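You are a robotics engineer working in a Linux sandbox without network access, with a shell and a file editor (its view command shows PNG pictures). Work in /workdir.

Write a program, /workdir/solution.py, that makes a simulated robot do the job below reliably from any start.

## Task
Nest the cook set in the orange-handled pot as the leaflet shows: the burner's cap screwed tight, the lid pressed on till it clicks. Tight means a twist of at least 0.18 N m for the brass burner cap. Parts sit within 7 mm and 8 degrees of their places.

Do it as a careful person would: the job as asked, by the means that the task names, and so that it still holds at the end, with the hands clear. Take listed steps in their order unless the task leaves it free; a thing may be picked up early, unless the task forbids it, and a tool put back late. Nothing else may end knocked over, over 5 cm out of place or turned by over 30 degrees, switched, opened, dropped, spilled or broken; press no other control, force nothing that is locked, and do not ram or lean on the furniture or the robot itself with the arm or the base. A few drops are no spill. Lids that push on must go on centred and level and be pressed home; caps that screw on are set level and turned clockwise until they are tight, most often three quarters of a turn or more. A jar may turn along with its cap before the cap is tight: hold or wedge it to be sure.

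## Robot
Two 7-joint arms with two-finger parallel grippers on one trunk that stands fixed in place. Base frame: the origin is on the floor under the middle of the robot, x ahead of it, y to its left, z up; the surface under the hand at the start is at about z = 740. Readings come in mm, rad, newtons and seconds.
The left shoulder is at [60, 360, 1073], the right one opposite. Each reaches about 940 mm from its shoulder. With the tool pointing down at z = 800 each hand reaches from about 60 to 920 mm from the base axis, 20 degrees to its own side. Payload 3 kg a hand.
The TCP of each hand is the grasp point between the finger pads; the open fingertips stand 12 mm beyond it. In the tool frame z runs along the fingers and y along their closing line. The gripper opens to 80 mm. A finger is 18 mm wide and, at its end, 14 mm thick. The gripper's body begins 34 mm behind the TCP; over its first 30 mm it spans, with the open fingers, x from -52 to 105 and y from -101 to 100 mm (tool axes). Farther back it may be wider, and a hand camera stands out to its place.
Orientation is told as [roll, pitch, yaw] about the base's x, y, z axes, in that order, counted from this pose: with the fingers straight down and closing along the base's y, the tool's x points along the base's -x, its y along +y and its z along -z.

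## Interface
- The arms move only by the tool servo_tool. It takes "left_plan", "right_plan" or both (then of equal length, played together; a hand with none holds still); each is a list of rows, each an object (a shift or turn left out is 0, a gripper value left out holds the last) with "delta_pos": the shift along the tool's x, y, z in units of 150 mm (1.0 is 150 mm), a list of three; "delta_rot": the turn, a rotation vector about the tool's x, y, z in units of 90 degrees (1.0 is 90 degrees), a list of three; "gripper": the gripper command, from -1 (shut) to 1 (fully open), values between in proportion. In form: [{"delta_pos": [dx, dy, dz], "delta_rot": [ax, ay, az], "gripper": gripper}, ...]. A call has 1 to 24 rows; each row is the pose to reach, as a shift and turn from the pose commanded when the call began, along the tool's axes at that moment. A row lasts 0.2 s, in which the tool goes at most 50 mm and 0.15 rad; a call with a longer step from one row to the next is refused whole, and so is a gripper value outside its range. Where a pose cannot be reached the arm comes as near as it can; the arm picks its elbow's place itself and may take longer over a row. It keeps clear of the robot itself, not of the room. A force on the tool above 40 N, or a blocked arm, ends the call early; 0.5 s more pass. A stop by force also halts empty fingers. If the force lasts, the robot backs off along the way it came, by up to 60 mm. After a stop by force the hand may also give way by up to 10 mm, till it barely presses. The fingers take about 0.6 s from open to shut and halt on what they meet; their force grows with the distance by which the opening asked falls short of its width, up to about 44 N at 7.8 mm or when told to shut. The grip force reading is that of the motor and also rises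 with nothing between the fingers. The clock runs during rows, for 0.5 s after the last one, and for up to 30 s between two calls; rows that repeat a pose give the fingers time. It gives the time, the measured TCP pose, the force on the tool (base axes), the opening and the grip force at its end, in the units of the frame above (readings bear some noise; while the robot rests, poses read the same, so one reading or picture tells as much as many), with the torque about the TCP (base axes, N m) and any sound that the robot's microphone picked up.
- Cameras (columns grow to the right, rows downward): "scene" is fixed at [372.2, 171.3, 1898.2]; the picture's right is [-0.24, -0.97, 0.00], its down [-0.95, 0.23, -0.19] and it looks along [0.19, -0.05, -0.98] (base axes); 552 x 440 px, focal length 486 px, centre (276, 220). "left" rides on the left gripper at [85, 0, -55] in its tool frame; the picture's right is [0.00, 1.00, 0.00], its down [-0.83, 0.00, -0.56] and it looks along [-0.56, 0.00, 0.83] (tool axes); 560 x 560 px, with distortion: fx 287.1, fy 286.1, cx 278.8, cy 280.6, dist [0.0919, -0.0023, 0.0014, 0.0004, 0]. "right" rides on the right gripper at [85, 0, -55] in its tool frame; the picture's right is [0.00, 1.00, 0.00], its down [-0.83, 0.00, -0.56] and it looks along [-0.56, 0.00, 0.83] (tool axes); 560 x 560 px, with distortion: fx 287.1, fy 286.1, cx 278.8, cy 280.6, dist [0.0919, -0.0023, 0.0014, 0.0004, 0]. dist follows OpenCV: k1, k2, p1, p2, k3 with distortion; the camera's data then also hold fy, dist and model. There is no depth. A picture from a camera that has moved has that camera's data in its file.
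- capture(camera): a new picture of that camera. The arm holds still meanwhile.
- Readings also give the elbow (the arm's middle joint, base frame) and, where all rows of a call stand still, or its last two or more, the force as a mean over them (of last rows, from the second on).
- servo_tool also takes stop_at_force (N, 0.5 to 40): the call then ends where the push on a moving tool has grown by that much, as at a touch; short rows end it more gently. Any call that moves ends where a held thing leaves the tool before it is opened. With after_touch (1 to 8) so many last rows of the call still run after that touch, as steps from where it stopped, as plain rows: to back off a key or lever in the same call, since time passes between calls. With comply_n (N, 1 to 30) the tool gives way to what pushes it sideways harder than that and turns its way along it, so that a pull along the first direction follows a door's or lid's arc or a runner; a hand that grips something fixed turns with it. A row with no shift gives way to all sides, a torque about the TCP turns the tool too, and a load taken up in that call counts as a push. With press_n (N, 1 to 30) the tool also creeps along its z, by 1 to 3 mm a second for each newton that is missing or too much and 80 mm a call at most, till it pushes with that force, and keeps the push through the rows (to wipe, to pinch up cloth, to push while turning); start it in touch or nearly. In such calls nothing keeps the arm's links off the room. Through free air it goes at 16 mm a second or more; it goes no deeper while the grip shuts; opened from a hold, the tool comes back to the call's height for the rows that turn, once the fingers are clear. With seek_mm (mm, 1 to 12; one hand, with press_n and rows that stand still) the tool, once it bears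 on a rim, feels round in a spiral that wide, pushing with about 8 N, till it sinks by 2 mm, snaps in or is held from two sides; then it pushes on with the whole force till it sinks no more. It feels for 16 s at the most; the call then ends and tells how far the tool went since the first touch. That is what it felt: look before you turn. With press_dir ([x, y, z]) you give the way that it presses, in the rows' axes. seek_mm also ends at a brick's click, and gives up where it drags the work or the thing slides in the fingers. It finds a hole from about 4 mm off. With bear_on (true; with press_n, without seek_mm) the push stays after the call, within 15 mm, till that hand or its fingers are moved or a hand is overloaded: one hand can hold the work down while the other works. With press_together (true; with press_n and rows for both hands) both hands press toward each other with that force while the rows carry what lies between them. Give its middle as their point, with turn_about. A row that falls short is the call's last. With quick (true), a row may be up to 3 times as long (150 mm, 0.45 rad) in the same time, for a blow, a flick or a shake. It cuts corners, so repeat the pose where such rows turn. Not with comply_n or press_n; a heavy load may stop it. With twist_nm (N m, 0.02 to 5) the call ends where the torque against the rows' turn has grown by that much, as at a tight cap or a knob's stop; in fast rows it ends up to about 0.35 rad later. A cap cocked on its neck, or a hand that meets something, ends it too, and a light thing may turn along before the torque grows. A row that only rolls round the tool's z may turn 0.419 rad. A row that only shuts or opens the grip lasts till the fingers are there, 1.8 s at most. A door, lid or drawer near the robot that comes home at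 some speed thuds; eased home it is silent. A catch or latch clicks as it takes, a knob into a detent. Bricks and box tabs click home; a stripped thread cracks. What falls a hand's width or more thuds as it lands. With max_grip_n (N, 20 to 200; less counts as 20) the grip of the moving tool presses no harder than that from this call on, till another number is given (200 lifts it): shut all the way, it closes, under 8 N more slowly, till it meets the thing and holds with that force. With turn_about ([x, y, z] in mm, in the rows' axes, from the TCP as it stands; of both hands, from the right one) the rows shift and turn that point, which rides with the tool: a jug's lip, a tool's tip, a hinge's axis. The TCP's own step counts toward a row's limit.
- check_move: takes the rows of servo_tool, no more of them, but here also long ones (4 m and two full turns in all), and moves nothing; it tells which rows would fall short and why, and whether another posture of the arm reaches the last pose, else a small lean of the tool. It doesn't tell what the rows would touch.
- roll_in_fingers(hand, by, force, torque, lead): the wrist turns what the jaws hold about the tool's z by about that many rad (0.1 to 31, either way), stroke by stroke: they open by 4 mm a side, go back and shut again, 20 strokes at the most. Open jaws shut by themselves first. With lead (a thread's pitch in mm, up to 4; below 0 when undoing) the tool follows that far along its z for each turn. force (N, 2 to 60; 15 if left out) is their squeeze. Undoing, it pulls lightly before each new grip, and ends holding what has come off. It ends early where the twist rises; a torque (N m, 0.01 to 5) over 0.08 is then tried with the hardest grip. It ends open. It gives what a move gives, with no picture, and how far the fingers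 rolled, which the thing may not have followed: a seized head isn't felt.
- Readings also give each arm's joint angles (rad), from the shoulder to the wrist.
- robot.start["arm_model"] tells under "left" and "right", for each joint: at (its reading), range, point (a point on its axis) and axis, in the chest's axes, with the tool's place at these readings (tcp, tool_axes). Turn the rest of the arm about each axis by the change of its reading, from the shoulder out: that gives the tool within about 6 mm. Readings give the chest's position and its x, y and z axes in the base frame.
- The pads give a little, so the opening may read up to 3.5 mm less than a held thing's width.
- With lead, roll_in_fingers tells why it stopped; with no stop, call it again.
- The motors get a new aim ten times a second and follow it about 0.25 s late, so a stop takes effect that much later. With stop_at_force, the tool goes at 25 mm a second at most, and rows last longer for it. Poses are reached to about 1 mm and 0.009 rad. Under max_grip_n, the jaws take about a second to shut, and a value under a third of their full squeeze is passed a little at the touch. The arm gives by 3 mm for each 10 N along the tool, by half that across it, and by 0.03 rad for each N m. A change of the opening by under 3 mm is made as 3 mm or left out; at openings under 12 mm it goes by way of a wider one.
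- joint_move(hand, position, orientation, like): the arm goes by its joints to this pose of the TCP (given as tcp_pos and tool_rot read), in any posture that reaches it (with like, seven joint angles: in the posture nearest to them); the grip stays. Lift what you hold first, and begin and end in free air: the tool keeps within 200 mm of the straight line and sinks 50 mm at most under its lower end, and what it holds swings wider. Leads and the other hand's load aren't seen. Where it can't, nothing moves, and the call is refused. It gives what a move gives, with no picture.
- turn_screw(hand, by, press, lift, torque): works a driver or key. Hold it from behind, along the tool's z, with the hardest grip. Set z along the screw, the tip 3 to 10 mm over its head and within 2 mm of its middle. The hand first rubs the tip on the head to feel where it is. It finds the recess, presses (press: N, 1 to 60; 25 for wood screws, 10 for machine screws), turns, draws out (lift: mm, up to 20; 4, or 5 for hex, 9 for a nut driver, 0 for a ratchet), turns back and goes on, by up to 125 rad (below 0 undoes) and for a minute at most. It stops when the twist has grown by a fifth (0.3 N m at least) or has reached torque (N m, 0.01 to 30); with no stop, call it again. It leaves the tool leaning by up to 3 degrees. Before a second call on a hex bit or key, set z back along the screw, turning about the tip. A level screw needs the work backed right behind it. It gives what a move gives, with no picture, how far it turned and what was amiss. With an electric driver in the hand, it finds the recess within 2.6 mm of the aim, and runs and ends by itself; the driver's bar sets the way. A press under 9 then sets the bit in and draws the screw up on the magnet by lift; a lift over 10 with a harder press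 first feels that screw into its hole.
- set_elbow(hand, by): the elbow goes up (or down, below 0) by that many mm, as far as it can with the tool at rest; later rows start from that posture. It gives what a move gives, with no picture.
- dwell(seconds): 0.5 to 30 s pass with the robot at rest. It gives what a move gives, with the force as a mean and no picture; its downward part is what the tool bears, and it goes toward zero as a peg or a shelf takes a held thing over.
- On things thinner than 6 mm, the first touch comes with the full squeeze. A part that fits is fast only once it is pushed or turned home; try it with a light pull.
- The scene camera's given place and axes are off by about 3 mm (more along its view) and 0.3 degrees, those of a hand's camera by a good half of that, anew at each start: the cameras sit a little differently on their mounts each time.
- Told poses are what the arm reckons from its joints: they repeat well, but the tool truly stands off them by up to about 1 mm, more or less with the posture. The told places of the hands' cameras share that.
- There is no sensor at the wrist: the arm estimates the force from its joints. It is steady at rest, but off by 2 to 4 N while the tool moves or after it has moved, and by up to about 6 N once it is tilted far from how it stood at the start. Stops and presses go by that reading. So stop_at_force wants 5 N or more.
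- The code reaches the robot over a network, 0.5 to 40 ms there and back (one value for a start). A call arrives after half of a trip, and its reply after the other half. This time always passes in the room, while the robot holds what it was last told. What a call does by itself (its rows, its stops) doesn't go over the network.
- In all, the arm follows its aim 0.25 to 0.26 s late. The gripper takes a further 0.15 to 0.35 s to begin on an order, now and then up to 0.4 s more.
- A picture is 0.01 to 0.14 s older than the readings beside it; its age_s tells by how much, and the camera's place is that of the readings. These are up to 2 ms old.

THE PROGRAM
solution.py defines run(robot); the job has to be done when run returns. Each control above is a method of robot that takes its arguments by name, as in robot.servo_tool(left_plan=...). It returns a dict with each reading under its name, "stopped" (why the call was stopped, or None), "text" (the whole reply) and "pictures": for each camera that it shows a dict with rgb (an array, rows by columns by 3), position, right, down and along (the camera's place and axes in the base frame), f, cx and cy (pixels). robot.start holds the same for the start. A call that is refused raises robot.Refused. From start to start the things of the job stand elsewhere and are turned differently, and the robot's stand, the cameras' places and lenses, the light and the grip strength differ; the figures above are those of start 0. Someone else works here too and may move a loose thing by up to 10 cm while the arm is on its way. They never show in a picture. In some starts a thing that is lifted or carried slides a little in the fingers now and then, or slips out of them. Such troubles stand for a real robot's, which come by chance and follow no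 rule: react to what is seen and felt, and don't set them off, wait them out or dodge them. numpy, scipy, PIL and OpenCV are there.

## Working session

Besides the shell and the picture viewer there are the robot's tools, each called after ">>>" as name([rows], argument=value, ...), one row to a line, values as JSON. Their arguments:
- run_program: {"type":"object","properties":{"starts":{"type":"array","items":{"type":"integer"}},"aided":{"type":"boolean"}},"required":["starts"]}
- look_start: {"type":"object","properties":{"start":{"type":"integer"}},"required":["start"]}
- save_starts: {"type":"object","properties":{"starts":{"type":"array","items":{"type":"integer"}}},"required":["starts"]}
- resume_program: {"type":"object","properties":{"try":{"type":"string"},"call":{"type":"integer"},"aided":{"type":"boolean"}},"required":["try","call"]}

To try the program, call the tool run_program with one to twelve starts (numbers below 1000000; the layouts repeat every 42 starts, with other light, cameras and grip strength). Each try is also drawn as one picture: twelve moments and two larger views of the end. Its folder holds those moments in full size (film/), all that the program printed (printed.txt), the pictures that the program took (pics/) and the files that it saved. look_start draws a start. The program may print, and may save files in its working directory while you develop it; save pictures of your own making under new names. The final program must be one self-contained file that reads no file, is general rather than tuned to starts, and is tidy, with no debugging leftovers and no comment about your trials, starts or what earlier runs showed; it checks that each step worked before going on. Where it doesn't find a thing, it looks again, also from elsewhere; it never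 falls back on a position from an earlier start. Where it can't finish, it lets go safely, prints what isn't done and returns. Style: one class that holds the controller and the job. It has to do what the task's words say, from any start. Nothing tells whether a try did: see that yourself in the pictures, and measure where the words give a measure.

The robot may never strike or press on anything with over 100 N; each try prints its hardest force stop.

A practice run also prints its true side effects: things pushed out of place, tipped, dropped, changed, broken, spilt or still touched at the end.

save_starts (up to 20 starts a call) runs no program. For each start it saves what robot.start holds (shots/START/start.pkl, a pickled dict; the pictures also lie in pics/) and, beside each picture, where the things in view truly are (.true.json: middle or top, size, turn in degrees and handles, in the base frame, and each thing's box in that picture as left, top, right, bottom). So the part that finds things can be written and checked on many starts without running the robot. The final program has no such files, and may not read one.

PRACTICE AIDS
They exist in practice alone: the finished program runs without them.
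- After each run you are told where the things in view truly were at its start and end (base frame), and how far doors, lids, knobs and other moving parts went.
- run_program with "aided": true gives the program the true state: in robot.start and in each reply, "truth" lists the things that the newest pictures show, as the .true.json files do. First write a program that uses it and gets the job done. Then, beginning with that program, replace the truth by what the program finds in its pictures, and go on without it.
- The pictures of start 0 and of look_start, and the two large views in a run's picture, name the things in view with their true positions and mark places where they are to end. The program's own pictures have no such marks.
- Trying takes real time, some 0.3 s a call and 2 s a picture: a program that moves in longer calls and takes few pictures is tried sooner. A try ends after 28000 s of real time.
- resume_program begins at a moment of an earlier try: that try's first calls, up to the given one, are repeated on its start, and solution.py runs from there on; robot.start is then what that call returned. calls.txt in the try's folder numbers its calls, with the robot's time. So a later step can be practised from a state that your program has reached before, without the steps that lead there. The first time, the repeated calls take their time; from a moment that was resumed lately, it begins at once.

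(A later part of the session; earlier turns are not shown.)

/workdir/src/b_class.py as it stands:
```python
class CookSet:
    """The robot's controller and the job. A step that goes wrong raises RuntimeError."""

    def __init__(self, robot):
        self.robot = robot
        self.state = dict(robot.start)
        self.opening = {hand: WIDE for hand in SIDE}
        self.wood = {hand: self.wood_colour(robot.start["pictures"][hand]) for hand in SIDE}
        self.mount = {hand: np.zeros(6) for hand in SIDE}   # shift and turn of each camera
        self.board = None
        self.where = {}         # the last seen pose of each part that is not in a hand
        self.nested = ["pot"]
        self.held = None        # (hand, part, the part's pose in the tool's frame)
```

```bash
cd /workdir && cat src/c_motion.py src/d_plan.py
```

```text
    # -------------------------------------------------------------------- motion

    def tool(self, hand):
        """The measured place and axes of a hand's tool."""
        axes = Rotation.from_euler("xyz", self.state[hand + "_tool_rot"]).as_matrix() @ DOWN
        return np.array(self.state[hand + "_tcp_pos"], float), axes

    def play(self, hand, path, **options):
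        """Runs poses as steps from the measured one; gives the reason of a stop, or None."""
        origin, frame = self.tool(hand)
        for first in range(0, len(path), 24):
            poses = path[first:first + 24]
            rows = [{"delta_pos": ((position - origin) @ frame / 150).tolist(),
                     "delta_rot": (Rotation.from_matrix(frame.T @ axes).as_rotvec() / (np.pi / 2)).tolist(),
                     "gripper": 2 * self.opening[hand] / WIDE - 1} for position, axes in poses]
            reply = self.robot.servo_tool(**{hand + "_plan": rows}, **options)
            self.state.update(reply)
            if reply["stopped"]:
                return reply["stopped"]
            origin, frame = poses[-1]
        return None

    @staticmethod
    def mid_yaw(hand, position):
        """The yaw at which the last joint is in the middle of its range."""
        away = position - SHOULDER[hand]
        return np.arctan2(away[..., 1], away[..., 0]) - SIDE[hand] * np.pi / 4

    def yaw_and_lean(self, hand, position, axes):
        """Splits tool axes, counting the yaw so that it runs on within the last joint's range."""
        lean = lean_of(-axes[:, 2])
        level = turn(-lean) @ axes @ DOWN
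        middle = self.mid_yaw(hand, position - 207 * axes[:, 2])
        return middle + wrap(np.arctan2(level[1, 0], level[0, 0]) - middle), lean

    def line(self, hand, position, axes, step, eased):
        """Poses along the straight way from where the tool is to this pose."""
        origin, frame = self.tool(hand)
        yaw, lean = self.yaw_and_lean(hand, origin, frame)
        last_yaw, last_lean = self.yaw_and_lean(hand, position, axes)
        swing = abs(last_yaw - yaw) + np.linalg.norm(last_lean - lean)
        count = int(max(np.linalg.norm(position - origin) / step, swing / 0.14) * (1.35 if eased else 1)) + 1
        shares = np.arange(1, count + 1) / count
        if eased:
            shares = 0.4 * shares + 0.3 * (1 - np.cos(np.pi * shares))
        return [(origin + share * (position - origin),
                 attitude(yaw + share * (last_yaw - yaw), lean + share * (last_lean - lean)))
                for share in shares] + [(position, axes)]

    def move(self, hand, position, axes, step=35.0):
        """Goes straight to a pose through free air."""
        stopped = self.play(hand, self.line(hand, position, axes, step, True))
        self.check_hold()
        if stopped or np.linalg.norm(self.tool(hand)[0] - position) > 6:
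            raise RuntimeError(f"the {hand} hand fell short of its aim ({stopped})")

    def feel(self, hand, position, axes, step=2.0):
        """Goes slowly to a pose; tells whether it touched something on the way."""
        touched = self.play(hand, self.line(hand, position, axes, step, False), stop_at_force=7.0)
        self.check_hold()
        return touched is not None

    def fingers(self, hand, opening):
        self.opening[hand] = opening
        self.play(hand, [self.tool(hand)] * 2)

    def back_off(self, hand, distance):
        position, axes = self.tool(hand)
        self.move(hand, position - distance * axes[:, 2], axes, 15.0)

    def bear_down(self, hand, force):
        """Adds to the push along the tool, offsetting the arm's sideways give as it does."""
        position, axes = self.tool(hand)
        outward = unit((position - SHOULDER[hand]) * [1, 1, 0])
        shift = force * (GIVE_ALONG * axes[:, 2] - GIVE_OUTWARD * outward)
        count = int(abs(force) / 4) + 1
        self.play(hand, [(position + shift * min(k / count, 1), axes) for k in range(1, count + 3)])

    def press(self, hand, force):
        """Bears down till the tool pushes with this force; gives what has to be taken off again."""
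        added = 0.0
        for _ in range(3):
            missing = min(force + self.tool(hand)[1][:, 2] @ self.state[hand + "_force"], force, 1.6 * force - added)
            if missing < 3:
                break
            self.bear_down(hand, missing)
            added += missing
        return added

    def safe_height(self):
        """The height of the TCP at which the hand and its load pass over everything."""
        highest = max([BOARD_Z + PARTS["pot"].height + 15] + [
            pose.foot[2] + PARTS[name].height + PARTS[name].radius * np.sin(tilt_of(pose))
            for name, pose in self.where.items()])
        load = self.held[2].foot[2] + PARTS[self.held[1]].radius * np.sin(tilt_of(
            Pose(None, -self.held[2].axis))) if self.held else 0.0
        return highest + 12 + max(load, TIP + 4)

    def rise(self, hand):
        position, axes = self.tool(hand)
        if position[2] < self.safe_height() - 2:
            self.move(hand, np.append(position[:2], self.safe_height()), axes, 20.0)

    def park(self, hand):
        if np.linalg.norm(self.tool(hand)[0] - PARK[hand]) > 10:
            self.rise(hand)
            self.move(hand, PARK[hand], attitude(0.0))

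    def travel(self, hand, position, axes):
        """Clears the other hand away and goes over everything to this pose, or to right above it."""
        self.park("right" if hand == "left" else "left")
        self.rise(hand)
        self.move(hand, np.append(position[:2], max(position[2], self.safe_height())), axes)

    def holds(self, hand, name):
        """Whether the fingers stand as far apart as this part is wide."""
        gap, width = self.state[hand + "_finger_gap"], PARTS[name].width
        return max(0.25 * width, width - 4.5) < gap < width + 4.5

    def check_hold(self):
        if self.held and not self.holds(*self.held[:2]):
            name, self.held = self.held[1], None
            raise RuntimeError(f"the {name} slipped out of the fingers")

    # ------------------------------------------------------------------ planning

    def on_board(self, points):
        """Points in the board's axes, counted from its middle."""
        middle, axes = self.board
        return (points[..., :2] - middle) @ axes

    def board_margin(self, points):
        """How far inside the board's edges points are; below 0 outside."""
        return (BOARD_HALF - np.abs(self.on_board(points))).min(-1)

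    def hazard(self, hand, position, axes, opening, inside=(), ignore=()):
        """How near a pose brings the arm to its limits and the hand to things; from 1 on, too near.

        inside names the parts that the fingers are meant to reach into or to hold.
        """
        wrist = position - 207 * axes[:, 2] - SHOULDER[hand]
        wrist -= 88 * unit(wrist - (wrist @ axes[:, 2]) * axes[:, 2])
        roll = abs(self.yaw_and_lean(hand, position, axes)[0] - self.mid_yaw(hand, position - 207 * axes[:, 2]))
        fingers = [(x, side * (opening / 2 + y), z) for x in (-10, 10) for side in (1, -1)
                   for y, z in ((0, 12), (14, 12), (14, -3), (27, -29))]
        body = [(side * x, y, z) for side in (1, -1) for x, z in ((20, -34), (32, -85)) for y in range(-102, 103, 17)]
        boxes = [(x, y, z) for x in (-52, 73, 92, 112) for y in (-17, 17) for z in (-48, -88)]
        points = position + np.array(fingers + body + boxes) @ axes.T
        behind, beside = self.on_board(points).T
        leaflet = 0.8 * (BOARD_HALF[0] + 17 - behind) + 0.6 * (points[:, 2] - TABLE_Z)
        gaps = [np.maximum(leaflet, np.abs(beside) - 330).min(), points[len(fingers):, 2].min() - BOARD_Z]
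        for name in self.where.keys() - set(ignore):
            pose = self.where[name]
            offsets = points[len(fingers) if name in inside else 0:] - pose.foot
            heights = offsets @ pose.axis
            radii = np.linalg.norm(offsets - heights[:, None] * pose.axis, axis=1)
            gaps.append(np.maximum(radii - PARTS[name].radius - 6 * (name == "pot"),
                                   heights - PARTS[name].height).min())
        clutter = (np.abs(beside) > BOARD_HALF[1] + 70) & (points[:, 2] < TABLE_Z + 130)
        excess = np.array([(np.linalg.norm(wrist) - 690) / 22, (roll - 2.2) / 0.4, (18 - min(gaps)) / 14])
        return (np.maximum(excess, 0) ** 2).sum() + 0.5 * clutter.mean() + 0.02 * roll

    @staticmethod
    def grip_pose(name, pose, yaw, side, slant):
        """The tool's pose on a part: a vessel by its wall on one side, slanted about the closing line."""
        part = PARTS[name]
        axes = attitude(yaw, lean_of(pose.axis))
        contact = pose.foot + pose.axis * (part.height - part.bite / 2 + 7 * abs(np.sin(slant)))
        if part.wall:
            contact = contact + side * (part.radius - part.wall / 2) * axes[:, 1]
        axes = axes @ turn([0.0, slant, 0.0])
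        return contact - (TIP - part.bite / 2) * axes[:, 2], axes

    @staticmethod
    def in_tool(pose, position, axes):
        return Pose((pose.foot - position) @ axes, pose.axis @ axes)

    @staticmethod
    def carry_pose(grip, target, yaw):
        """The tool's pose that brings a held part to the target."""
        axes = attitude(yaw, lean_of(target.axis)) @ turn(-lean_of(-grip.axis))
        return target.foot - axes @ grip.foot, axes

    def peek_pose(self, target, axes):
        """From here the camera sees the target past what the hand holds."""
        return np.append((target.foot - 38 * axes[:, 0])[:2], self.safe_height()), axes

    def plan_carry(self, hand, name, grip, target, inside=(), ignore=()):
        """The least hazard of bringing a held part to the target, and the yaw that has it."""
        now = self.yaw_and_lean(hand, *self.tool(hand))[0]
        options = []
        for yaw in self.mid_yaw(hand, target.foot) + np.linspace(-2.4, 2.4, 17):
            position, axes = self.carry_pose(grip, target, yaw)
            opening = PARTS[name].width + 10
            hazard = max(self.hazard(hand, position, axes, opening, inside, ignore),
                         self.hazard(hand, *self.peek_pose(target, axes), opening, inside, ignore))
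            options.append((hazard + 0.02 * abs(yaw - now), yaw))
        return min(options)

    def plan_grip(self, name, avoid=(), ignore=()):
        """The best (hand, yaw, side, slant) to take a part with, whether it can go straight to its place, the cost."""
        part, pose, best = PARTS[name], self.where[name], (None, False, np.inf)
        seat = Pose(self.where["pot"].foot + part.seat * UP, UP)
        inside = [other for other, there in self.where.items()
                  if np.linalg.norm((there.foot - pose.foot)[:2]) < PARTS[other].radius - 10]
        for hand, side in product(SIDE, (1, -1) if part.wall else (1,)):
            grip = self.in_tool(pose, *self.grip_pose(name, pose, 0.0, side, 0.0))
            onward = 0.0 if name == "pot" else self.plan_carry(hand, name, grip, seat, PARTS, ignore)[0]
            yaws = self.mid_yaw(hand, pose.foot) + np.linspace(-2.5, 2.5, 34)
            for slant, yaw in product(sorted(np.arange(-5, 6) * 0.15, key=abs), yaws):
                position, axes = self.grip_pose(name, pose, yaw, side, slant)
                direct = slant == 0 and onward < 1
                cost = (onward if direct else 1.0 + abs(slant)) + 0.0005 * np.linalg.norm(position - SHOULDER[hand])
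                cost += 2 * sum(np.linalg.norm(position + 30 * axes[:, 0] - tried) < 25 for tried in avoid)
                if cost < best[2]:
                    cost += 2 * max(self.hazard(hand, position, axes, part.width + 22, inside, ignore),
                                    self.hazard(hand, position - 110 * axes[:, 2], axes, WIDE, inside, ignore))
                if cost < best[2]:
                    best = (hand, yaw, side, slant), direct, cost
        return best

    def pot_in_the_way(self, pot):
        """Whether the pot, standing so, would keep the hand from one of the small parts."""
        kept, gone = dict(self.where), ["inner pot", "green bowl", "orange bowl"]
        self.where["pot"] = pot
        blocked = any(self.plan_grip(name, ignore=gone)[2] > max(self.plan_grip(name, ignore=gone + ["pot"])[2], 1.6) + 0.6
                      for name in ("burner", "cap", "ring") if np.linalg.norm(self.where[name].foot - pot.foot) < 230)
        self.where = kept
        return blocked

    def plan_spot(self, origin):
        """A level, free spot near the origin for the held part, in easy reach, and the yaw for it."""
        hand, name, grip = self.held
        radius = PARTS[name].radius
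        spots = plane((580, 0), (230, 420), 8.0, BOARD_Z).reshape(-1, 3)
        margin = self.board_margin(spots)
        spots[margin < 0, 2] = TABLE_Z
        usable = (margin > 30) | (margin < -radius - 15)
        for other, pose in self.where.items():
            room = 55 if other == "pot" and radius < 40 else 22
            usable &= np.linalg.norm((spots - pose.foot)[:, :2], axis=1) > radius + PARTS[other].radius + room
        pot = self.where["pot"].foot if name != "pot" else np.zeros(3)
        reach = [np.linalg.norm((spots - shoulder)[:, :2], axis=1) < 760 for shoulder in SHOULDER.values()
                 if np.linalg.norm((pot - shoulder)[:2]) < 790]
        usable &= np.all(reach, axis=0) if name == "pot" else np.any(reach, axis=0)
        cost = np.linalg.norm((spots - origin)[:, :2], axis=1) + 60 * (margin < 0)
        while usable.any():
            spot = Pose(spots[usable][cost[usable].argmin()], UP)
            hazard, yaw = self.plan_carry(hand, name, grip, spot)
            if hazard < 0.6 and not (name == "pot" and self.pot_in_the_way(spot)):
                return spot, yaw
            usable &= np.linalg.norm(spots - spot.foot, axis=1) > 22
        raise RuntimeError(f"there is no free spot for the {name}")

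    def place_of(self, name):
        """Where a part is to be put, by the latest look at the pot and what is in it."""
        pot = self.where["pot"]
        if name in ("cap", "ring"):
            under = self.where["burner" if name == "cap" else "cap"].foot
        elif name == "lid":
            under = pot.foot
        else:
            around = [other for other in self.nested if PARTS[other].wall][-1]
            under = (pot.foot + self.where[around].foot) / 2
        return Pose(under + pot.axis * (PARTS[name].seat - (under - pot.foot) @ pot.axis), pot.axis)
```

```bash
cd /workdir && cat src/x_job.py src/z_run.py
```

```text
    # ------------------------------------------------------------------- the job

    def pick(self, name):
        """Takes a part and lifts it; tells whether it can go straight to its place."""
        part, avoid = PARTS[name], []
        for _ in range(5):
            (hand, *grip), direct, _ = self.plan_grip(name, avoid)
            position, axes = self.grip_pose(name, self.where[name], *grip)
            self.opening[hand] = WIDE
            self.travel(hand, position - 110 * axes[:, 2], axes)
            views = [self.look(hand)]
            if self.locate(views, name) > 20:
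                continue
            position, axes = self.grip_pose(name, self.where[name], *grip)
            self.move(hand, position - 60 * axes[:, 2], axes)
            views.append(self.look(hand))
            if self.score(views[1:], name, self.where[name]) < 0.2:
                self.locate(views[1:], name)
                continue
            self.locate(views, name)
            position, axes = self.grip_pose(name, self.where[name], *grip)
            in_pot = name != "pot" and np.linalg.norm((position - self.where["pot"].foot)[:2]) < 30
            self.opening[hand] = min(part.width + (8 if in_pot else 22), WIDE)
            self.move(hand, position - (part.bite + 14) * axes[:, 2], axes, 15.0)
            if not self.feel(hand, position, axes, 3.0):
                self.fingers(hand, 0.0)
                if self.holds(hand, name):
                    self.held = hand, name, self.in_tool(self.where.pop(name), *self.tool(hand))
                    self.rise(hand)
                    return direct
                self.fingers(hand, min(self.state[hand + "_finger_gap"] + 12, WIDE))
            avoid.append(position + 30 * axes[:, 0])
            self.back_off(hand, 50.0)
        raise RuntimeError(f"the {name} could not be gripped")

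    def release(self, pose):
        """Lets go of the held part, which is then about at this pose, and draws the hand back."""
        hand, name, _ = self.held
        self.held, self.where[name] = None, pose
        self.fingers(hand, max(self.state[hand + "_finger_gap"] + 7, 13.0))
        self.back_off(hand, 40.0)

    def set_down(self):
        """Puts the held part on the nearest good spot outside the pot."""
        hand, name, grip = self.held
        self.rise(hand)
        self.see_load(self.look(hand))
        position, axes = self.tool(hand)
        spot, yaw = self.plan_spot(position + axes @ grip.foot)
        position, axes = self.carry_pose(self.held[2], spot, yaw)
        self.travel(hand, position, axes)
        if self.feel(hand, position + 15 * UP, axes, 5.0):
            raise RuntimeError(f"something is in the way of the {name}")
        self.feel(hand, position - 8 * UP, axes)
        self.release(spot)

    def ready_pot(self):
        """Sees to it that the pot stands flat and firm, in reach of both arms."""
        for _ in range(3):
            self.look_into_pot(min(SIDE, key=lambda hand: np.linalg.norm(self.where["pot"].foot - SHOULDER[hand])))
            pot = self.where["pot"]
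            reach = max(np.linalg.norm((pot.foot - shoulder)[:2]) for shoulder in SHOULDER.values())
            firm = tilt_of(pot) < 0.01 and not -80 < self.board_margin(pot.foot) < 17
            if firm and reach < 785 and not self.pot_in_the_way(pot):
                return
            self.pick("pot")
            self.set_down()
        raise RuntimeError("the pot does not stand firm")

    def aim(self, name):
        """Carries the held part over its place, checking both in a picture; gives the tool's pose there."""
        hand = self.held[0]
        for _ in range(3):
            target = self.place_of(name)
            yaw = self.plan_carry(hand, name, self.held[2], target, PARTS)[1]
            self.travel(hand, *self.peek_pose(target, self.carry_pose(self.held[2], target, yaw)[1]))
            view = self.look(hand)
            load = [(name, self.see_load(view))]
            for mark in ["pot"] + {"cap": ["burner"], "ring": ["cap"]}.get(name, []):
                pose, score = self.refine([view], mark, [self.where[mark]], load, settled=True, span=6.0)
                if score < SEEN:
                    raise RuntimeError(f"the {mark} is not where it was")
                self.note(mark, pose)
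            return self.carry_pose(self.held[2], self.place_of(name), yaw)

    def lower_vessel(self, hand, name, position, axes):
        """Lowers a vessel till the outer finger is just over the rims round it."""
        pot = self.where["pot"]
        rim = max(PARTS[other].seat + PARTS[other].height for other in self.nested
                  if PARTS[other].wall and PARTS[other].radius < PARTS[name].radius + 24)
        tips = (position + TIP * axes[:, 2] - pot.foot) @ pot.axis - 10 * abs(axes[:, 0] @ pot.axis)
        position = position + pot.axis * max(rim + 1.5 - tips, 0.0)
        self.feel(hand, position, axes, 3.0)
        if (self.tool(hand)[0] - position) @ pot.axis > 5:
            raise RuntimeError(f"the {name} caught on a rim")

    def lower_solid(self, hand, name, position, axes):
        """Lowers a part till it bears on its seat, feeling round for the seat if it stops short."""
        axis = self.where["pot"].axis
        if not self.feel(hand, position + 16 * axis, axes, 5.0):
            self.feel(hand, position - 7 * axis, axes, 1.5)
        if 2.5 < (self.tool(hand)[0] - position) @ axis < 14:
            self.play(hand, [self.tool(hand)] * 4, press_n=8.0, seek_mm=4.0)
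        if (self.tool(hand)[0] - position) @ axis > 2.5:
            raise RuntimeError(f"the {name} did not go down onto its seat")

    def press_lid(self, hand):
        """Presses harder and harder till the lid is heard to snap home."""
        pressed, clicked = 0.0, False
        for force in (16.0, 22.0, 27.0, 32.0):
            pressed += self.press(hand, force)
            clicked = bool(self.state.get("heard"))
            if clicked:
                break
        self.bear_down(hand, -pressed)
        if not clicked:
            raise RuntimeError("the lid did not click")

    def put_in(self, name):
        hand = self.held[0]
        position, axes = self.aim(name)
        self.travel(hand, position, axes)
        if PARTS[name].wall:
            self.lower_vessel(hand, name, position, axes)
        else:
            self.lower_solid(hand, name, position, axes)
        if name == "lid":
            self.press_lid(hand)
        self.release(self.place_of(name))
        return hand

    def check_seat(self, hand, name):
        """Looks whether a part lies level in the pot; gives its offset from the pot's axis."""
        view = self.look_into_pot(hand)
        pose, score = self.refine([view], name, [self.where[name]], settled=True, span=10.0)
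        if score < SEEN:
            raise RuntimeError(f"the {name} does not sit in its place")
        self.where[name] = pose
        pot = self.where["pot"]
        return np.cross(pot.axis, np.cross(pose.foot - pot.foot, pot.axis))

    def nudge(self, hand, name, offset):
        """Pushes a vessel back by its offset, with the shut fingers against its wall from inside."""
        part, pose, way = PARTS[name], self.where[name], -unit(offset)
        middle = self.mid_yaw(hand, pose.foot)
        yaw = middle + wrap(2 * (np.arctan2(way[1], way[0]) - np.pi / 2 - middle)) / 2
        axes = attitude(yaw, lean_of(pose.axis))
        touch = np.sqrt((part.radius - part.wall) ** 2 - 9 ** 2) - 14
        start = pose.foot + (part.height - 8 + TIP) * pose.axis + (touch - 8) * way
        self.opening[hand] = 0.0
        self.travel(hand, start, axes)
        if not self.feel(hand, start, axes, 5.0):
            self.feel(hand, start + (8 + np.linalg.norm(offset)) * way, axes, 1.5)
            self.move(hand, start, axes)
        self.rise(hand)

    def nest(self, name):
        for _ in range(2):
            if self.pick(name):
                break
            self.set_down()
        else:
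            raise RuntimeError(f"the {name} cannot be brought into reach")
        hand = self.put_in(name)
        offset = self.check_seat(hand, name)
        for _ in range(3):
            if np.linalg.norm(offset) < 2.8 or name not in ("inner pot", "green bowl", "orange bowl"):
                break
            self.nudge(hand, name, offset)
            offset = self.check_seat(hand, name)
        self.nested.append(name)

    def twist(self, hand, angle, torque):
        """Turns the cap clockwise, following its thread; gives the angle turned and whether it resisted."""
        position, axes = self.tool(hand)
        yaw = self.yaw_and_lean(hand, position, axes)[0]
        turns = np.linspace(0, angle, int(angle / 0.145) + 2)[1:]
        resisted = self.play(hand, [(position + axes[:, 2] * THREAD_PITCH * by / (2 * np.pi), axes @ turn(UP * by))
                                    for by in turns], twist_nm=torque)
        return yaw - self.yaw_and_lean(hand, *self.tool(hand))[0], resisted is not None

    def screw_stroke(self, hand, angle, stops):
        """One stroke of the wrist, pressing so that the burner cannot turn along.

        Counts on how many times running the cap has resisted.
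        """
        pressed = 0.0
        while angle > 0.7 and stops < 3:
            pressed = pressed or self.press(hand, 24.0)
            turned, resisted = self.twist(hand, min(angle, 0.7 if stops else 2.5), 0.28)
            angle -= turned
            stops, pressed = (stops + 1, 0.0) if resisted else (0, pressed)
        if pressed:
            self.bear_down(hand, -pressed)
        return stops

    def tighten_cap(self):
        """Screws the cap on till it has sunk along its thread and resists three times running."""
        hand = min(SIDE, key=lambda side: np.linalg.norm(self.where["cap"].foot - SHOULDER[side]))
        self.check_seat(hand, "cap")
        yaw, part, stops = self.mid_yaw(hand, self.where["cap"].foot) + 2.5, PARTS["cap"], 0
        centre, axis = self.place_of("burner")
        for _ in range(7):
            position, axes = self.grip_pose("cap", self.where["cap"], yaw, 1, 0.0)
            self.opening[hand] = part.width + 6.5
            if np.linalg.norm(self.tool(hand)[0] - position) > 30:
                self.travel(hand, position, axes)
            self.move(hand, position + 20 * axis, axes)
            if self.feel(hand, position, axes, 3.0):
                raise RuntimeError("the fingers did not get round the cap")
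            self.fingers(hand, 0.0)
            if not self.holds(hand, "cap"):
                raise RuntimeError("the cap is not between the fingers")
            self.move(hand, centre + ((position - centre) @ axis) * axis, axes, 1.5)
            top = self.tool(hand)[0]
            stops = self.screw_stroke(hand, 5.0, stops)
            position, axes = self.tool(hand)
            self.move(hand, centre + ((position - centre) @ axis) * axis, axes, 1.5)
            height = (self.where["cap"].foot - centre + position - top) @ axis
            self.where["burner"], self.where["cap"] = Pose(centre, axis), Pose(centre + height * axis, axis)
            self.fingers(hand, part.width + 6.5)
            self.back_off(hand, 20.0)
            if stops >= 3:
                self.check_seat(hand, "cap")
                return
        raise RuntimeError("the cap does not get tight")

    def persist(self, step, *arguments):
        """Does a step, putting things in order and looking round anew after each mishap."""
        for attempt in range(5):
            try:
                if attempt:
                    self.let_go()
                    self.survey()
                return step(*arguments)
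            except (RuntimeError, self.robot.Refused) as error:
                trouble = error
                print("Trouble:", trouble)
        raise RuntimeError(trouble)

    def let_go(self):
        if self.held:
            self.set_down()
        for hand in SIDE:
            self.rise(hand)
            self.opening[hand] = WIDE

    def work(self):
        try:
            self.survey()
            self.persist(self.ready_pot)
            for hand in SIDE:
                self.persist(self.calibrate, hand)
            for name in list(PARTS)[1:]:
                self.persist(self.nest, name)
                if name == "cap":
                    self.persist(self.tighten_cap)
            print("The cook set is nested, the cap tight and the lid home.")
        except (RuntimeError, self.robot.Refused) as trouble:
            print(f"Not done: {', '.join(name for name in PARTS if name not in self.nested)} ({trouble})")
        self.let_go()
        for hand in SIDE:
            self.park(hand)


def run(robot):
    CookSet(robot).work()
```

```bash
cd /workdir && cat src/v_vision.py src/w_find.py
```

```text
    # ------------------------------------------------------------------ pictures

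    @staticmethod
    def chroma(rgb):
        tone = np.log(cv2.GaussianBlur(rgb.astype(np.float32), (0, 0), 1.0) + 10.0)
        return tone[..., ::2] - tone[..., 1:2]

    def wood_colour(self, picture):
        """The table's colour as this camera shows it, for a white balance."""
        rgb = picture["rgb"][:400]
        chroma = self.chroma(rgb)
        warm = (np.abs(chroma - [0.23, -0.39]) < [0.22, 0.31]).all(2) & (rgb.max(2) < 250) & (rgb[..., 1] > 70)
        return np.median(chroma[warm], axis=0) if warm.sum() > 500 else np.array([0.15, -0.26])

    def prepare(self, picture, hand, position, axes, opening):
        """Turns a picture into a view: edges, colour masks and what the hand leaves free."""
        view = dict(hand=hand, tool=(position, axes), eye=np.array(picture["position"], float),
                    axes=np.array([picture["right"], picture["down"], picture["along"]], float),
                    focal=np.array([picture["f"], picture.get("fy", picture["f"])]),
                    centre=np.array([picture["cx"], picture["cy"]]),
                    dist=np.array(picture.get("dist", np.zeros(5)), float),
                    tone=cv2.GaussianBlur(np.log(picture["rgb"].astype(np.float32) + 30.0), (0, 0), 0.9))
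        view["edges"] = self.edge_directions(view["tone"], 0.035)
        view["soft"] = cv2.GaussianBlur(view["edges"], (0, 0), 1.8)
        red, blue = np.moveaxis(self.chroma(picture["rgb"]) - self.wood[hand], 2, 0)
        nearest = np.argmin([(red - r) ** 2 + (blue - b) ** 2 for _, r, b in SHADES], axis=0)
        for colour, _, _ in SHADES:
            view[colour] = np.array([shade[0] == colour for shade in SHADES], np.uint8)[nearest]
        free = np.ones(nearest.shape, np.uint8)
        for side in (1, -1):
            corners = np.array([(x, side * (opening / 2 + y), z) for x in (-11, 11) for y, z in
                                ((-0.5, 13), (15, 13), (15, -6), (28, -28), (28, -36), (-0.5, -12), (9, -36))])
            cv2.fillConvexPoly(free, cv2.convexHull(
                self.project(view, position + corners @ axes.T).astype(np.int32)), 0)
        body = np.array([(22.0, y, -33.0) for y in np.linspace(-70, 70, 9)])
        free[int(self.project(view, position + body @ axes.T)[:, 1].min()):] = 0
        view["free"] = cv2.erode(free, np.ones((7, 7), np.uint8), borderValue=0)
        return view

    @staticmethod
    def edge_directions(tone, faint):
        """Per pixel (cos, sin) of twice the edge normal's angle, fading out under a faint slope."""
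        dx, dy = (cv2.Sobel(tone, cv2.CV_32F, *order, scale=0.125) for order in ((1, 0), (0, 1)))
        xx, yy, xy = (dx * dx).sum(2), (dy * dy).sum(2), (dx * dy).sum(2)
        return np.dstack([xx - yy, 2 * xy]) / (xx + yy + faint ** 2)[..., None]

    def eye(self, view, mount=None):
        """The camera's place and axes, corrected by what is known of its mount."""
        mount = self.mount[view["hand"]] if mount is None else mount
        return view["eye"] + view["tool"][1] @ mount[:3], turn(mount[3:]) @ view["axes"]

    def project(self, view, points, mount=None):
        """Pixel coordinates of points; those out of the lens's field land outside the picture."""
        eye, axes = self.eye(view, mount)
        seen = (points - eye) @ axes.T
        depth = np.maximum(seen[..., 2], 1.0)
        x, y = np.clip(seen[..., 0] / depth, -2, 2), np.clip(seen[..., 1] / depth, -2, 2)
        k1, k2, p1, p2, k3 = view["dist"]
        r2 = np.minimum(x * x + y * y, 2.5)
        gain = 1 + r2 * (k1 + r2 * (k2 + r2 * k3))
        bent = np.stack([x * gain + 2 * p1 * x * y + p2 * (r2 + 2 * x * x),
                         y * gain + 2 * p2 * x * y + p1 * (r2 + 2 * y * y)], -1)
        return bent * view["focal"] + view["centre"]

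    @staticmethod
    def lookup(image, pixels):
        """The image at the nearest pixels; the border stands in for what lies outside."""
        index = np.clip(np.rint(pixels), 0, np.array(image.shape[1::-1]) - 1).astype(int)
        return image[index[..., 1], index[..., 0]]

    @staticmethod
    def resample(image, pixels):
        return cv2.remap(image, pixels.astype(np.float32), None, cv2.INTER_LINEAR)

    @staticmethod
    def hidden(eye, points, name, pose):
        """Which points this part hides from the eye; a vessel shows what is seen through its mouth."""
        part = PARTS[name]
        low, high = (0.0, 10.0 if name == "lid" else part.height)
        start, ray = points - pose.foot, eye - points
        height, climb = start @ pose.axis, np.maximum(ray @ pose.axis, 1e-6)
        start, ray = start - height[..., None] * pose.axis, ray - climb[..., None] * pose.axis
        enter, leave = np.maximum((low - height) / climb, 0), (high - height) / climb
        nearest = np.clip(-(start * ray).sum(-1) / ((ray * ray).sum(-1) + 1e-9), enter, leave)
        miss, mouth = (np.linalg.norm(start + at[..., None] * ray, axis=-1) for at in (nearest, leave))
        through = (part.wall > 0) & (height > 0) & (mouth < part.radius - part.wall - 1.0)
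        return (leave > 0) & (enter < 1) & (miss < part.radius + 1.0) & ~through

    def circles(self, view, pose, radii, heights, count, blockers):
        """Circles about a pose's axis (one pose or many): points, pixels, sides, visibility."""
        spoke = spokes(pose.axis, count)[..., None, :, :]
        points = (pose.foot[..., None, None, :] + heights[:, None, None] * pose.axis[..., None, None, :]
                  + radii[:, None, None] * spoke)
        pixels, eye = self.project(view, points), self.eye(view)[0]
        visible = self.lookup(view["free"], pixels) > 0
        for other, where in blockers:
            visible &= ~self.hidden(eye, points, other, where)
        return points, pixels, ((eye - points) * spoke).sum(-1), visible

    def outline(self, view, name, pose, count, blockers=()):
        """A part's outlines as points, pixels, unit normals and weights."""
        radii, heights, sides, weights = np.array(PARTS[name].outlines).T
        points, pixels, facing, visible = self.circles(view, pose, radii, heights, count, blockers)
        along = np.roll(pixels, -1, -2) - np.roll(pixels, 1, -2)
        normals = along[..., ::-1] * [1, -1] / (np.linalg.norm(along, axis=-1, keepdims=True) + 1e-9)
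        return points, pixels, normals, weights[:, None] * (facing * sides[:, None] >= 0) * visible

    def edge_score(self, views, name, pose, blockers=(), field="edges", count=48):
        """From 0 to 1, how well the pictures' edges follow the part's outlines."""
        total, seen = 0.0, 0.05 * count
        for view in views:
            _, pixels, normals, weight = self.outline(view, name, pose, count, blockers)
            edge, x, y = self.lookup(view[field], pixels), normals[..., 0], normals[..., 1]
            total = total + (weight * (edge[..., 0] * (x * x - y * y) + edge[..., 1] * 2 * x * y)).sum((-1, -2))
            seen = seen + weight.sum((-1, -2))
        return total / seen

    def colour_score(self, views, name, pose, blockers=()):
        """From 0 to 1, how far the part shows its colours."""
        shares = []
        for radius, height, colour in PARTS[name].patches:
            matching, seen = 0.5, 1.0
            for view in views:
                _, pixels, _, visible = self.circles(view, pose, np.array([radius]), np.array([height]), 48, blockers)
                matching += self.lookup(view[colour], pixels)[visible].sum()
                seen += visible.sum()
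            shares.append(matching / seen)
        return min(shares)

    def score(self, views, name, pose, blockers=()):
        """From 0 to 1, how well the views show the part at this pose, give or take a little height."""
        near = Pose(pose.foot + np.outer([-2.4, -1.2, 0.0, 1.2, 2.4], UP), pose.axis)
        colour = self.colour_score(views, name, pose, blockers)
        return self.edge_score(views, name, near, blockers).max() * min(1.0, 0.2 + 2 * colour)

    def find_edges(self, view, pixels, normals, reach):
        """Along each normal the offset of the likeliest edge within reach, and its strength."""
        offsets = np.arange(-np.ceil(2 * reach) - 2, np.ceil(2 * reach) + 3) * 0.5
        tone = self.resample(view["tone"], pixels[:, None] + offsets[:, None] * normals[:, None])
        slope = np.linalg.norm(tone[:, 2:] - tone[:, :-2], axis=-1)
        before, here, after, offsets = slope[:, :-2], slope[:, 1:-1], slope[:, 2:], offsets[2:-2]
        strength = here ** 2 / (here ** 2 + 0.04 ** 2) * ((here >= before) & (here > after))
        best = np.argmax(strength * here ** 0.3 * np.exp(-1.5 * (offsets / reach) ** 2), axis=1)
        pick = np.arange(len(best)), best
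        bend = np.minimum(before[pick] - 2 * here[pick] + after[pick], -1e-9)
        return offsets[best] + 0.25 * np.clip((before[pick] - after[pick]) / bend, -1, 1), strength[pick]

    def fit(self, views, name, pose, blockers=(), settled=False, calibrate=None, reaches=(6, 4, 3, 2, 1.5, 1.5)):
        """Moves a pose till the outlines lie on the pictures' edges.

        A settled part keeps its lean and ends at the height it began with. calibrate
        names a hand whose camera mount is to be found along with the pose.
        """
        across = spokes(pose.axis, 4)[:2]
        middle = pose.foot + pose.axis * PARTS[name].outlines[0][1]
        spread = np.array([10.0, 10.0] + ([0.01 if calibrate else 0.6, 1e-4, 1e-4] if settled else [5.0, 0.1, 0.1])
                          + ([1.5] * 3 + [0.002] * 3 if calibrate else []))
        tiny = np.array([0.1] * 3 + [1e-3] * 2 + [0.1] * 3 + [1e-3] * 3)
        change = np.zeros(len(spread))

        def posed(values):
            spin = turn(values[3:5] @ across)
            return Pose(middle + values[:3] + spin @ (pose.foot - middle), spin @ pose.axis)

        for reach in reaches:
            now, rows, misses, weights = posed(change), [], [], []
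            for view in views:
                points, pixels, normals, weight = self.outline(view, name, now, 96, blockers)
                use = weight > 0
                if not use.any():
                    continue
                points, pixels, normals = points[use], pixels[use], normals[use]
                miss, strength = self.find_edges(view, pixels, normals, reach)
                arm = points - middle - change[:3]
                moved = [self.project(view, points + step) for step in np.eye(3) * tiny[0]]
                moved += [self.project(view, points + np.cross(way * tiny[3], arm)) for way in across]
                if calibrate:
                    moved += [self.project(view, points, self.mount[calibrate] + step) for step in np.diag(tiny[5:])]
                rows.append(((np.array(moved) - pixels) * normals).sum(-1).T / tiny[:len(change)])
                misses.append(miss)
                weights.append(weight[use] * strength)
            if not rows:
                break
            rows, misses, weights = np.vstack(rows), np.concatenate(misses), np.concatenate(weights)
            step = np.zeros(len(change))
            for scale in (reach, 0.6 * reach, 0.4 * reach):
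                trust = 0.5 * weights / (1 + ((misses - rows @ step) / scale) ** 2) ** 2
                step = np.linalg.solve(rows.T @ (rows * trust[:, None]) + np.diag(spread ** -2),
                                       rows.T @ (trust * misses) - change / spread ** 2)
            change += step
            if calibrate:
                self.mount[calibrate] = self.mount[calibrate] + step[5:]
        fitted = posed(change)
        return Pose(fitted.foot - change[2] * UP, pose.axis) if settled else fitted

    def refine(self, views, name, guesses, blockers=(), settled=False, span=8.0):
        """The best fit near any of the guessed poses, and its score."""
        shifts = plane((0, 0), (span, span), span / 4, 0.0).reshape(-1, 3)
        tried = Pose(np.array([guess.foot for guess in guesses])[:, None] + shifts,
                     np.array([guess.axis for guess in guesses])[:, None])
        scores = self.edge_score(views, name, tried, blockers, "soft", 24)
        fits = [self.fit(views, name, Pose(tried.foot[k, scores[k].argmax()], tried.axis[k, 0]), blockers, settled)
                for k in np.argsort(-scores.max(1))[:2]]
        return max(((pose, self.score(views, name, pose, blockers)) for pose in fits), key=lambda found: found[1])

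    def candidates(self, views, name, grid):
        """Points of a level grid, 2 mm apart, round which the part's main circle and colour show."""
        part = PARTS[name]
        radius = part.outlines[0][0]
        y, x, _ = np.moveaxis(plane((0, 0), [2 * int(radius / 2 + 4)] * 2, 2.0, 0.0), 2, 0)
        distance, angle = np.hypot(x, y), 2 * np.arctan2(y, x)
        band = np.exp(-0.5 * ((distance - radius) / (1.5 + radius / 40)) ** 2)
        disc = (distance < radius) * 1.0

        def spread(image, kernel):
            return cv2.filter2D(image.astype(np.float32), -1, kernel, borderType=cv2.BORDER_CONSTANT)

        edges, colour, seen = 0.0, 0.0, 0.0
        for view in views:
            pixels = self.project(view, grid)
            free = self.lookup(view["free"], pixels).astype(np.float32)
            edges = edges + free[..., None] * self.edge_directions(self.resample(view["tone"], pixels), 0.06)
            colour = colour + free * self.lookup(view[part.patches[0][2]], pixels)
            seen = seen + free
        roundness = spread(edges[..., 0], band * np.cos(angle)) + spread(edges[..., 1], band * np.sin(angle))
        roundness /= spread(seen, band) + 0.3 * band.sum()
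        merit = roundness * np.minimum(0.03 + spread(colour, disc) / (spread(seen, disc) + 1.0), 0.4)
        peaks = np.argwhere(merit == cv2.dilate(merit, np.ones((15, 15))))
        peaks = peaks[np.argsort(-merit[tuple(peaks.T)])[:4]]
        return grid[tuple(peaks.T)]

    def search(self, views, name, centre, half):
        """The likeliest pose of a part on the board, on the table or tipped over the board's edge."""
        part = PARTS[name]
        height, found = part.outlines[0][1], []
        tip = np.arctan2(BOARD_Z - TABLE_Z, 1.3 * part.radius)
        stances = [(BOARD_Z, UP), (TABLE_Z, UP)] + [
            (TABLE_Z + part.radius * np.sin(tip), turn(tip * way) @ UP) for way in spokes(UP, 8)]
        for point in self.candidates(views, name, plane(centre, half, 2.0, BOARD_Z + height)):
            near = [view for view in views if self.lookup(view["free"], self.project(view, point))] or views
            guesses = [Pose(np.append((point - height * axis)[:2], z), axis) for z, axis in stances]
            found.append(self.refine(near, name, guesses, span=12.0))
        return max(found, key=lambda candidate: candidate[1])

    def find_board(self, views):
        """The board's middle and its axes (away from the robot, to the left), or None."""
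        step = 3.0
        grid = plane((700, 0), (420, 750), step, BOARD_Z)
        votes = 0.0
        for view in views:
            pixels = self.project(view, grid)
            votes = votes + self.lookup((view["teal"] - 1.0 * view["wood"]) * view["free"], pixels)
        votes, best = np.sign(votes).astype(np.float32), (0.4, None)
        for yaw in np.radians(np.arange(-15, 15.1, 0.5)):
            axes = turn(UP * yaw)[:2, :2]
            inside = (np.abs(plane((0, 0), (270, 480), step, 0.0)[..., :2] @ axes) < BOARD_HALF).all(2)
            match = cv2.filter2D(votes, -1, inside / inside.sum(), borderType=cv2.BORDER_CONSTANT)
            if match.max() > best[0]:
                best = match.max(), (grid.reshape(-1, 3)[match.argmax(), :2], axes)
        return best[1]

    # ------------------------------------------------------------ finding things

    def look(self, hand):
        picture = self.robot.capture(camera=hand)["pictures"][hand]
        return self.prepare(picture, hand, *self.tool(hand), self.state[hand + "_finger_gap"])

    def settle(self, views, name, pose):
        """Where a part stands flat on the board or the table, its fit with that known."""
        margin = self.board_margin(pose.foot)
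        height = BOARD_Z if margin > -8 else TABLE_Z
        flat = margin > 8 or margin < -PARTS[name].radius - 5
        if abs(pose.foot[2] - height) > 10 or tilt_of(pose) > (0.2 if flat else 0.07):
            return pose
        top = pose.foot + pose.axis * PARTS[name].height
        return self.refine(views, name, [Pose(np.append(top[:2], height), UP)], settled=True)[0]

    def note(self, name, pose):
        """Keeps a part's pose; what is in the pot goes along with it."""
        if name == "pot" and "pot" in self.where:
            before = self.where["pot"]
            spin = turn(lean_of(pose.axis)) @ turn(-lean_of(before.axis))
            for other in self.nested[1:]:
                self.where[other] = Pose(pose.foot + spin @ (self.where[other].foot - before.foot), pose.axis)
        self.where[name] = pose

    def survey(self):
        """Finds the board, the pot and every loose part, from new places while any is missing."""
        missing = [name for name in PARTS if name not in self.nested[1:]]
        for height, far, wide, yaw in ((1090, 670, 400, 0.0), (1010, 730, 480, 0.4), (1150, 600, 300, -0.4)):
            views = []
            for hand, side in SIDE.items():
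                for x, y in ((far - 170, wide), (far, wide), (far, 110), (far - 170, 110)):
                    self.travel(hand, np.array([x, y * side, height]), attitude(yaw * side, (0.0, 0.2, 0.0)))
                    views.append(self.look(hand))
            self.board = self.board or self.find_board(views)
            for name in list(missing) if self.board else []:
                pose, score = self.search(views, name, (660, 0), (360, 660))
                if score > SEEN:
                    self.note(name, self.settle(views, name, pose))
                    missing.remove(name)
            if not missing:
                return
        raise RuntimeError("nowhere to be seen: " + ", ".join(missing))

    def locate(self, views, name):
        """Finds a loose part or the pot anew near its last pose; gives how far it was off."""
        before = self.where[name]
        pose, score = self.refine(views, name, [before], span=10.0)
        if score < SEEN + 0.15:
            pose, score = max((pose, score), self.search(views, name, before.foot[:2], (170, 170)),
                              key=lambda found: found[1])
        if score < SEEN:
            raise RuntimeError(f"the {name} is not where it was")
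        self.note(name, self.settle(views, name, pose))
        return np.linalg.norm(self.where[name].foot - before.foot)

    def look_into_pot(self, hand, yaw=None):
        """Takes a view from above the pot and finds the pot in it."""
        for _ in range(3):
            pot = self.where["pot"]
            if yaw is None:
                yaw = self.yaw_and_lean(hand, *self.tool(hand))[0]
            axes = attitude(yaw)
            self.opening[hand] = WIDE
            self.travel(hand, pot.foot + 170 * UP - 15 * axes[:, 0], axes)
            view = self.look(hand)
            if self.locate([view], "pot") < 20:
                return view
        raise RuntimeError("the pot does not stay put")

    def calibrate(self, hand):
        """Finds how the hand's camera truly sits on its mount, by seeing the pot from all sides."""
        middle = self.mid_yaw(hand, self.where["pot"].foot)
        views = [self.look_into_pot(hand, middle + 1.7 * SIDE[hand])]
        for yaw, height in ((0.2, 260), (0.0, 150), (-1.6, 170)):
            self.travel(hand, self.where["pot"].foot + height * UP, attitude(middle + yaw * SIDE[hand]))
            views.append(self.look(hand))
        pot = self.fit(views, "pot", self.where["pot"], settled=True, calibrate=hand)
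        if min(self.score([view], "pot", pot) for view in views) < SEEN:
            self.mount[hand] = np.zeros(6)
            raise RuntimeError("the views of the pot do not agree")
        self.note("pot", pot)

    def see_load(self, view):
        """Finds how the held part sits in the fingers; gives its pose."""
        hand, name, grip = self.held
        position, axes = view["tool"]
        pose, score = self.refine([view], name, [Pose(position + axes @ grip.foot, axes @ grip.axis)], span=6.0)
        if score < SEEN:
            raise RuntimeError(f"the {name} sits badly in the fingers")
        self.held = hand, name, self.in_tool(pose, position, axes)
        return pose
```

```bash
cd /workdir && cat dev/trace.py dev/build.sh dev/off.py && ls runs dev v
```

```text
# ---- dev tracing
import json as _json, time as _time, traceback as _tb
np.set_printoptions(precision=1, suppress=True, linewidth=200)
_N={'orange-handled pot':'pot','bright inner pot':'inner pot','green camp bowl':'green bowl','orange camp bowl':'orange bowl','brass spirit burner':'burner','black simmer ring':'ring','red windshield':'windshield','brass burner cap':'cap','cook set lid':'lid'}
class _Robot:
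    def __init__(s,r): s.r=r; s.start=r.start; s.Refused=r.Refused; s.n=0; s.truth={}; s.pics=0
    def __getattr__(s,k):
        f=getattr(s.r,k)
        def g(**a):
            s.n+=1; r=f(**a)
            for x in r.get('truth') or []:
                if x['name'] in _N:
                    c=np.array(x['centre'],float)
                    if x['name'].startswith('orange-h'): y=np.radians(x['yaw']); c[:2]+=3.5*np.array([-np.sin(y),np.cos(y)])
                    s.truth[_N[x['name']]]=(c,x['tilt'])
            if k=='servo_tool' and (r['stopped'] or r.get('heard') or 'seek_mm' in a): print('   [%d] stop:'%s.n,(r['stopped'] or '')[:110],'| heard',r.get('heard'), r['text'][:400] if 'seek_mm' in a else '')
            return r
        return g
def _f(p): return '%s t%.1f'%(p.foot,np.degrees(np.arccos(min(1,abs(p.axis[2])))))
class _Traced(CookSet):
    log=[]
    def say(s,*a): print('[%d %.0fs]'%(s.robot.n,s.state['clock']),*a)
    def err(s,n,p):
        if n not in s.robot.truth: return ''
        c,t=s.robot.truth[n]; return 'err %s T%d'%(p.foot+p.axis*PARTS[n].height/2-c,t)
    def look(s,h):
        v=super().look(h); s.robot.pics+=1
        s.log.append(dict(hand=h,call=s.robot.n,p=v['tool'][0].tolist(),R=v['tool'][1].tolist(),gap=s.state[h+'_finger_gap'],mount=s.mount[h].tolist(),held=s.held and [s.held[1],s.held[2].foot.tolist(),s.held[2].axis.tolist()],where={n:[p.foot.tolist(),p.axis.tolist()] for n,p in s.where.items()},nested=list(s.nested),board=s.board and [s.board[0].tolist(),s.board[1].tolist()],truth={n:[c.tolist(),t] for n,(c,t) in s.robot.truth.items()}))
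        return v
    def refine(s,*a,**k):
        r=super().refine(*a,**k); s.last=r[1]; return r
    def survey(s):
        super().survey(); s.say('survey',{n:_f(p) for n,p in s.where.items() if n not in s.nested[1:]})
    def locate(s,v,n):
        r=super().locate(v,n)
        if n!='pot' or r>1.5: s.say(' locate',n,_f(s.where[n]),'off %.1f sc %.2f'%(r,s.last),s.err(n,s.where[n]))
        return r
    def calibrate(s,h):
        super().calibrate(h); s.say('calib',h,s.mount[h][:3],np.degrees(s.mount[h][3:])*10,_f(s.where['pot']),s.err('pot',s.where['pot']))
    def plan_grip(s,n,a=(),ignore=()):
        r=super().plan_grip(n,a,ignore)
        if ignore: return r
        s.say('GRIP',n,r[0][0],'yaw %.2f side %d slant %.2f'%r[0][1:],r[1],'%.1f'%r[2]); return r
    def plan_spot(s,o):
        r=super().plan_spot(o); s.say(' spot',r[0].foot,'from',o); return r
    def see_load(s,v):
        b=s.held[2]; p=super().see_load(v); s.say(' load',s.held[1],'was',_f(b),'now',_f(s.held[2]),'sc %.2f gap %.1f'%(s.last,s.state[s.held[0]+'_finger_gap']),s.err(s.held[1],p)); return p
    def aim(s,n):
        r=super().aim(n); s.say(' aim',_f(s.place_of(n)),'pot',_f(s.where['pot']),'sc %.2f'%s.last,'tcp',r[0]); s.aimed=r[0]; return r
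    def release(s,p):
        h=s.held[0]; s.say(' release at',s.tool(h)[0],'F',np.array(s.state[h+'_force']),'gap',s.state[h+'_finger_gap']); super().release(p)
    def check_seat(s,h,n):
        r=super().check_seat(h,n); s.say('SEAT',n,r,'sc %.2f'%s.last,s.err(n,s.where[n])); return r
    def nudge(s,h,n,o):
        s.say(' NUDGE',n,o); super().nudge(h,n,o)
    def bear_down(s,h,f):
        a=s.tool(h)[0]; super().bear_down(h,f); s.say('  bear',f,a,'->',s.tool(h)[0]-a,'F',np.array(s.state[h+'_force']))
    def twist(s,h,a,t):
        r=super().twist(h,a,t); s.say('  twist %.2f/%.2f'%(r[0],a),r[1],s.tool(h)[0],'F',np.array(s.state[h+'_force']),'Tz %.2f gap %.1f'%(s.state[h+'_ft_torque'][2],s.state[h+'_finger_gap'])); return r
def _summary(j):
    P=j.robot.truth.get('pot')
    print('END calls',j.robot.n,'pics',j.robot.pics,'clock %.0f cpu %.0f'%(j.state['clock'],_time.process_time()))
def run(robot):
    j=_Traced(_Robot(robot))
    try: _work(j)
    except Exception: print(_tb.format_exc()[-1500:])
    _json.dump(j.log,open('log.json','w')); _summary(j)
def _work(j): j.work()
#!/bin/bash
# build.sh [final | trace [extra.py]]
cd /workdir; cat src/*.py > solution.py
if [ "$1" != final ]; then cat dev/trace.py $2 >> solution.py; fi
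python3 -c "import ast;ast.parse(open('/workdir/solution.py').read())" && wc -l solution.py
import sys, glob, json, os, types, time
import numpy as np, cv2
sys.path.insert(0,'/workdir/dev')
import cam
np.set_printoptions(precision=2,suppress=True,linewidth=170)
def module(files=None):
    src=open('/workdir/src/a_head.py').read()
    if os.path.exists('/workdir/src/b_class.py'): src+=open('/workdir/src/b_class.py').read()
    else: src+='class CookSet:\n'
    for f in sorted(glob.glob('/workdir/src/[c-y]_*.py')): src+=open(f).read()
    m=types.ModuleType('m'); exec(compile(src,'src','exec'),m.__dict__); return m
M=module()
LONG={'inner':'inner pot','green':'green bowl','orange':'orange bowl','shield':'windshield'}
NAMES={'orange-handled pot':'pot','bright inner pot':'inner pot','green camp bowl':'green bowl','orange camp bowl':'orange bowl','brass spirit burner':'burner','black simmer ring':'ring','red windshield':'windshield','brass burner cap':'cap','cook set lid':'lid','cook set board':'board'}
def blank(d=None):
    j=M.CookSet.__new__(M.CookSet); j.mount={'left':np.zeros(6),'right':np.zeros(6)}; j.where={}; j.board=None
    if d: j.wood={h:j.wood_colour(cam.load(f'{d}/pics/000_{h}.png')) for h in ('left','right')}
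    return j
def prep(j,f,hand,p=None,R=None,gap=80):
    c=cam.load(f)
    if R is None:
        A=np.array([[0,1,0],[-0.829,0,-0.559],[-0.559,0,0.829]]); U,_,V=np.linalg.svd(np.array([c['right'],c['down'],c['along']]).T@A); R=U@V; p=np.array(c['position'])-R@[85,0,-55]
    v=j.prepare(c,hand,np.array(p),np.array(R),gap); v['rgb']=c['rgb']; return v
def dataset(d,j):
    log=json.load(open(d+'/log.json')); fs=sorted(glob.glob(d+'/pics/*.png'))[3:]
    assert len(log)==len(fs)
    T={}
    for e,f in zip(log,fs):
        e['tag']=LONG.get(e['tag'],e['tag']); e['truth']={LONG.get(k,k):v for k,v in e['truth'].items()}
        e['file']=f; e['view']=prep(j,f,e['hand'],e['p'],e['R'],e['gap']); T.update(e['truth'])
    return log,T
def true_centre(name,t):
    c=np.array(t['centre'],float)
    if name=='pot':
        y=np.radians(t['yaw']); c[:2]+=3.5*np.array([-np.sin(y),np.cos(y)])
    return c
def centre(name,pose): return pose.foot+pose.axis*M.PARTS[name].height/2
def tilt(pose): return np.degrees(np.arccos(min(1,pose.axis[2])))
def draw(j,view,name,pose,S=420,blockers=()):
    pts,px,n,w=j.outline(view,name,pose,72,blockers)
    A=px.reshape(-1,2).clip(0,560); m=(A.min(0)+A.max(0))/2; k=S/((A.max(0)-A.min(0)).max()*1.2)
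    Mx=np.array([[-k,0,S/2+k*m[0]],[0,-k,S/2+k*m[1]]])
    im=cv2.warpAffine(view['rgb'][:,:,::-1].copy(),Mx,(S,S),flags=cv2.INTER_CUBIC).clip(0,255).astype(np.uint8).copy()
    for i in range(len(px)):
        for (x,y),ww in zip(px[i]@Mx[:,:2].T+Mx[:,2],w[i]):
            if ww>0: cv2.circle(im,(int(x*16),int(y*16)),13,[(255,0,255),(255,255,0),(0,0,255),(255,0,0),(0,255,0),(255,255,255)][i%6],-1,cv2.LINE_AA,4)
    return im
def sheet(ims,cols,f='/workdir/v/a.png'):
    ims=list(ims)
    while len(ims)%cols: ims.append(np.zeros_like(ims[0]))
    cv2.imwrite(f,np.vstack([np.hstack(ims[i:i+cols]) for i in range(0,len(ims),cols)]))
DIRS=sorted(glob.glob('/workdir/runs/017_start*'))
def runlog(d):
    j=blank(d); log=json.load(open(d+'/log.json')); fs=sorted(glob.glob(d+'/pics/*.png')); fs=fs[len(fs)-len(log):]
    for e,f in zip(log,fs): e['file']=f
    return j,log
def at(j,e):
    j.mount[e['hand']]=np.array(e['mount']); j.where={n:M.Pose(np.array(a),np.array(b)) for n,(a,b) in e['where'].items()}; j.nested=e['nested']
    if e['board']: j.board=tuple(np.array(x) for x in e['board'])
    return prep(j,e['file'],e['hand'],e['p'],e['R'],e['gap'])
dev:
base.py
build.sh
cam.py
collect.py
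e1.py
e2.py
e3.py
e4.py
e5.py
e6.py
e7.py
mounts.pkl
off.py
s1.py
t1.py
t10.py
t11.py
t2.py
t3.py
t4.py
t5.py
t6.py
t7.py
t8.py
t9.py
trace.py

runs:
004_start0
005_start32
006_start32
007_start32
008_start32
009_start32
010_start32
011_start32
012_start32
013_start32
014_start32
015_start32
016_start32
017_start0
017_start10
017_start17
017_start24
017_start3
017_start30
017_start41
017_start8
018_start32
019_start10
019_start32

v:
a.png
b.png
```

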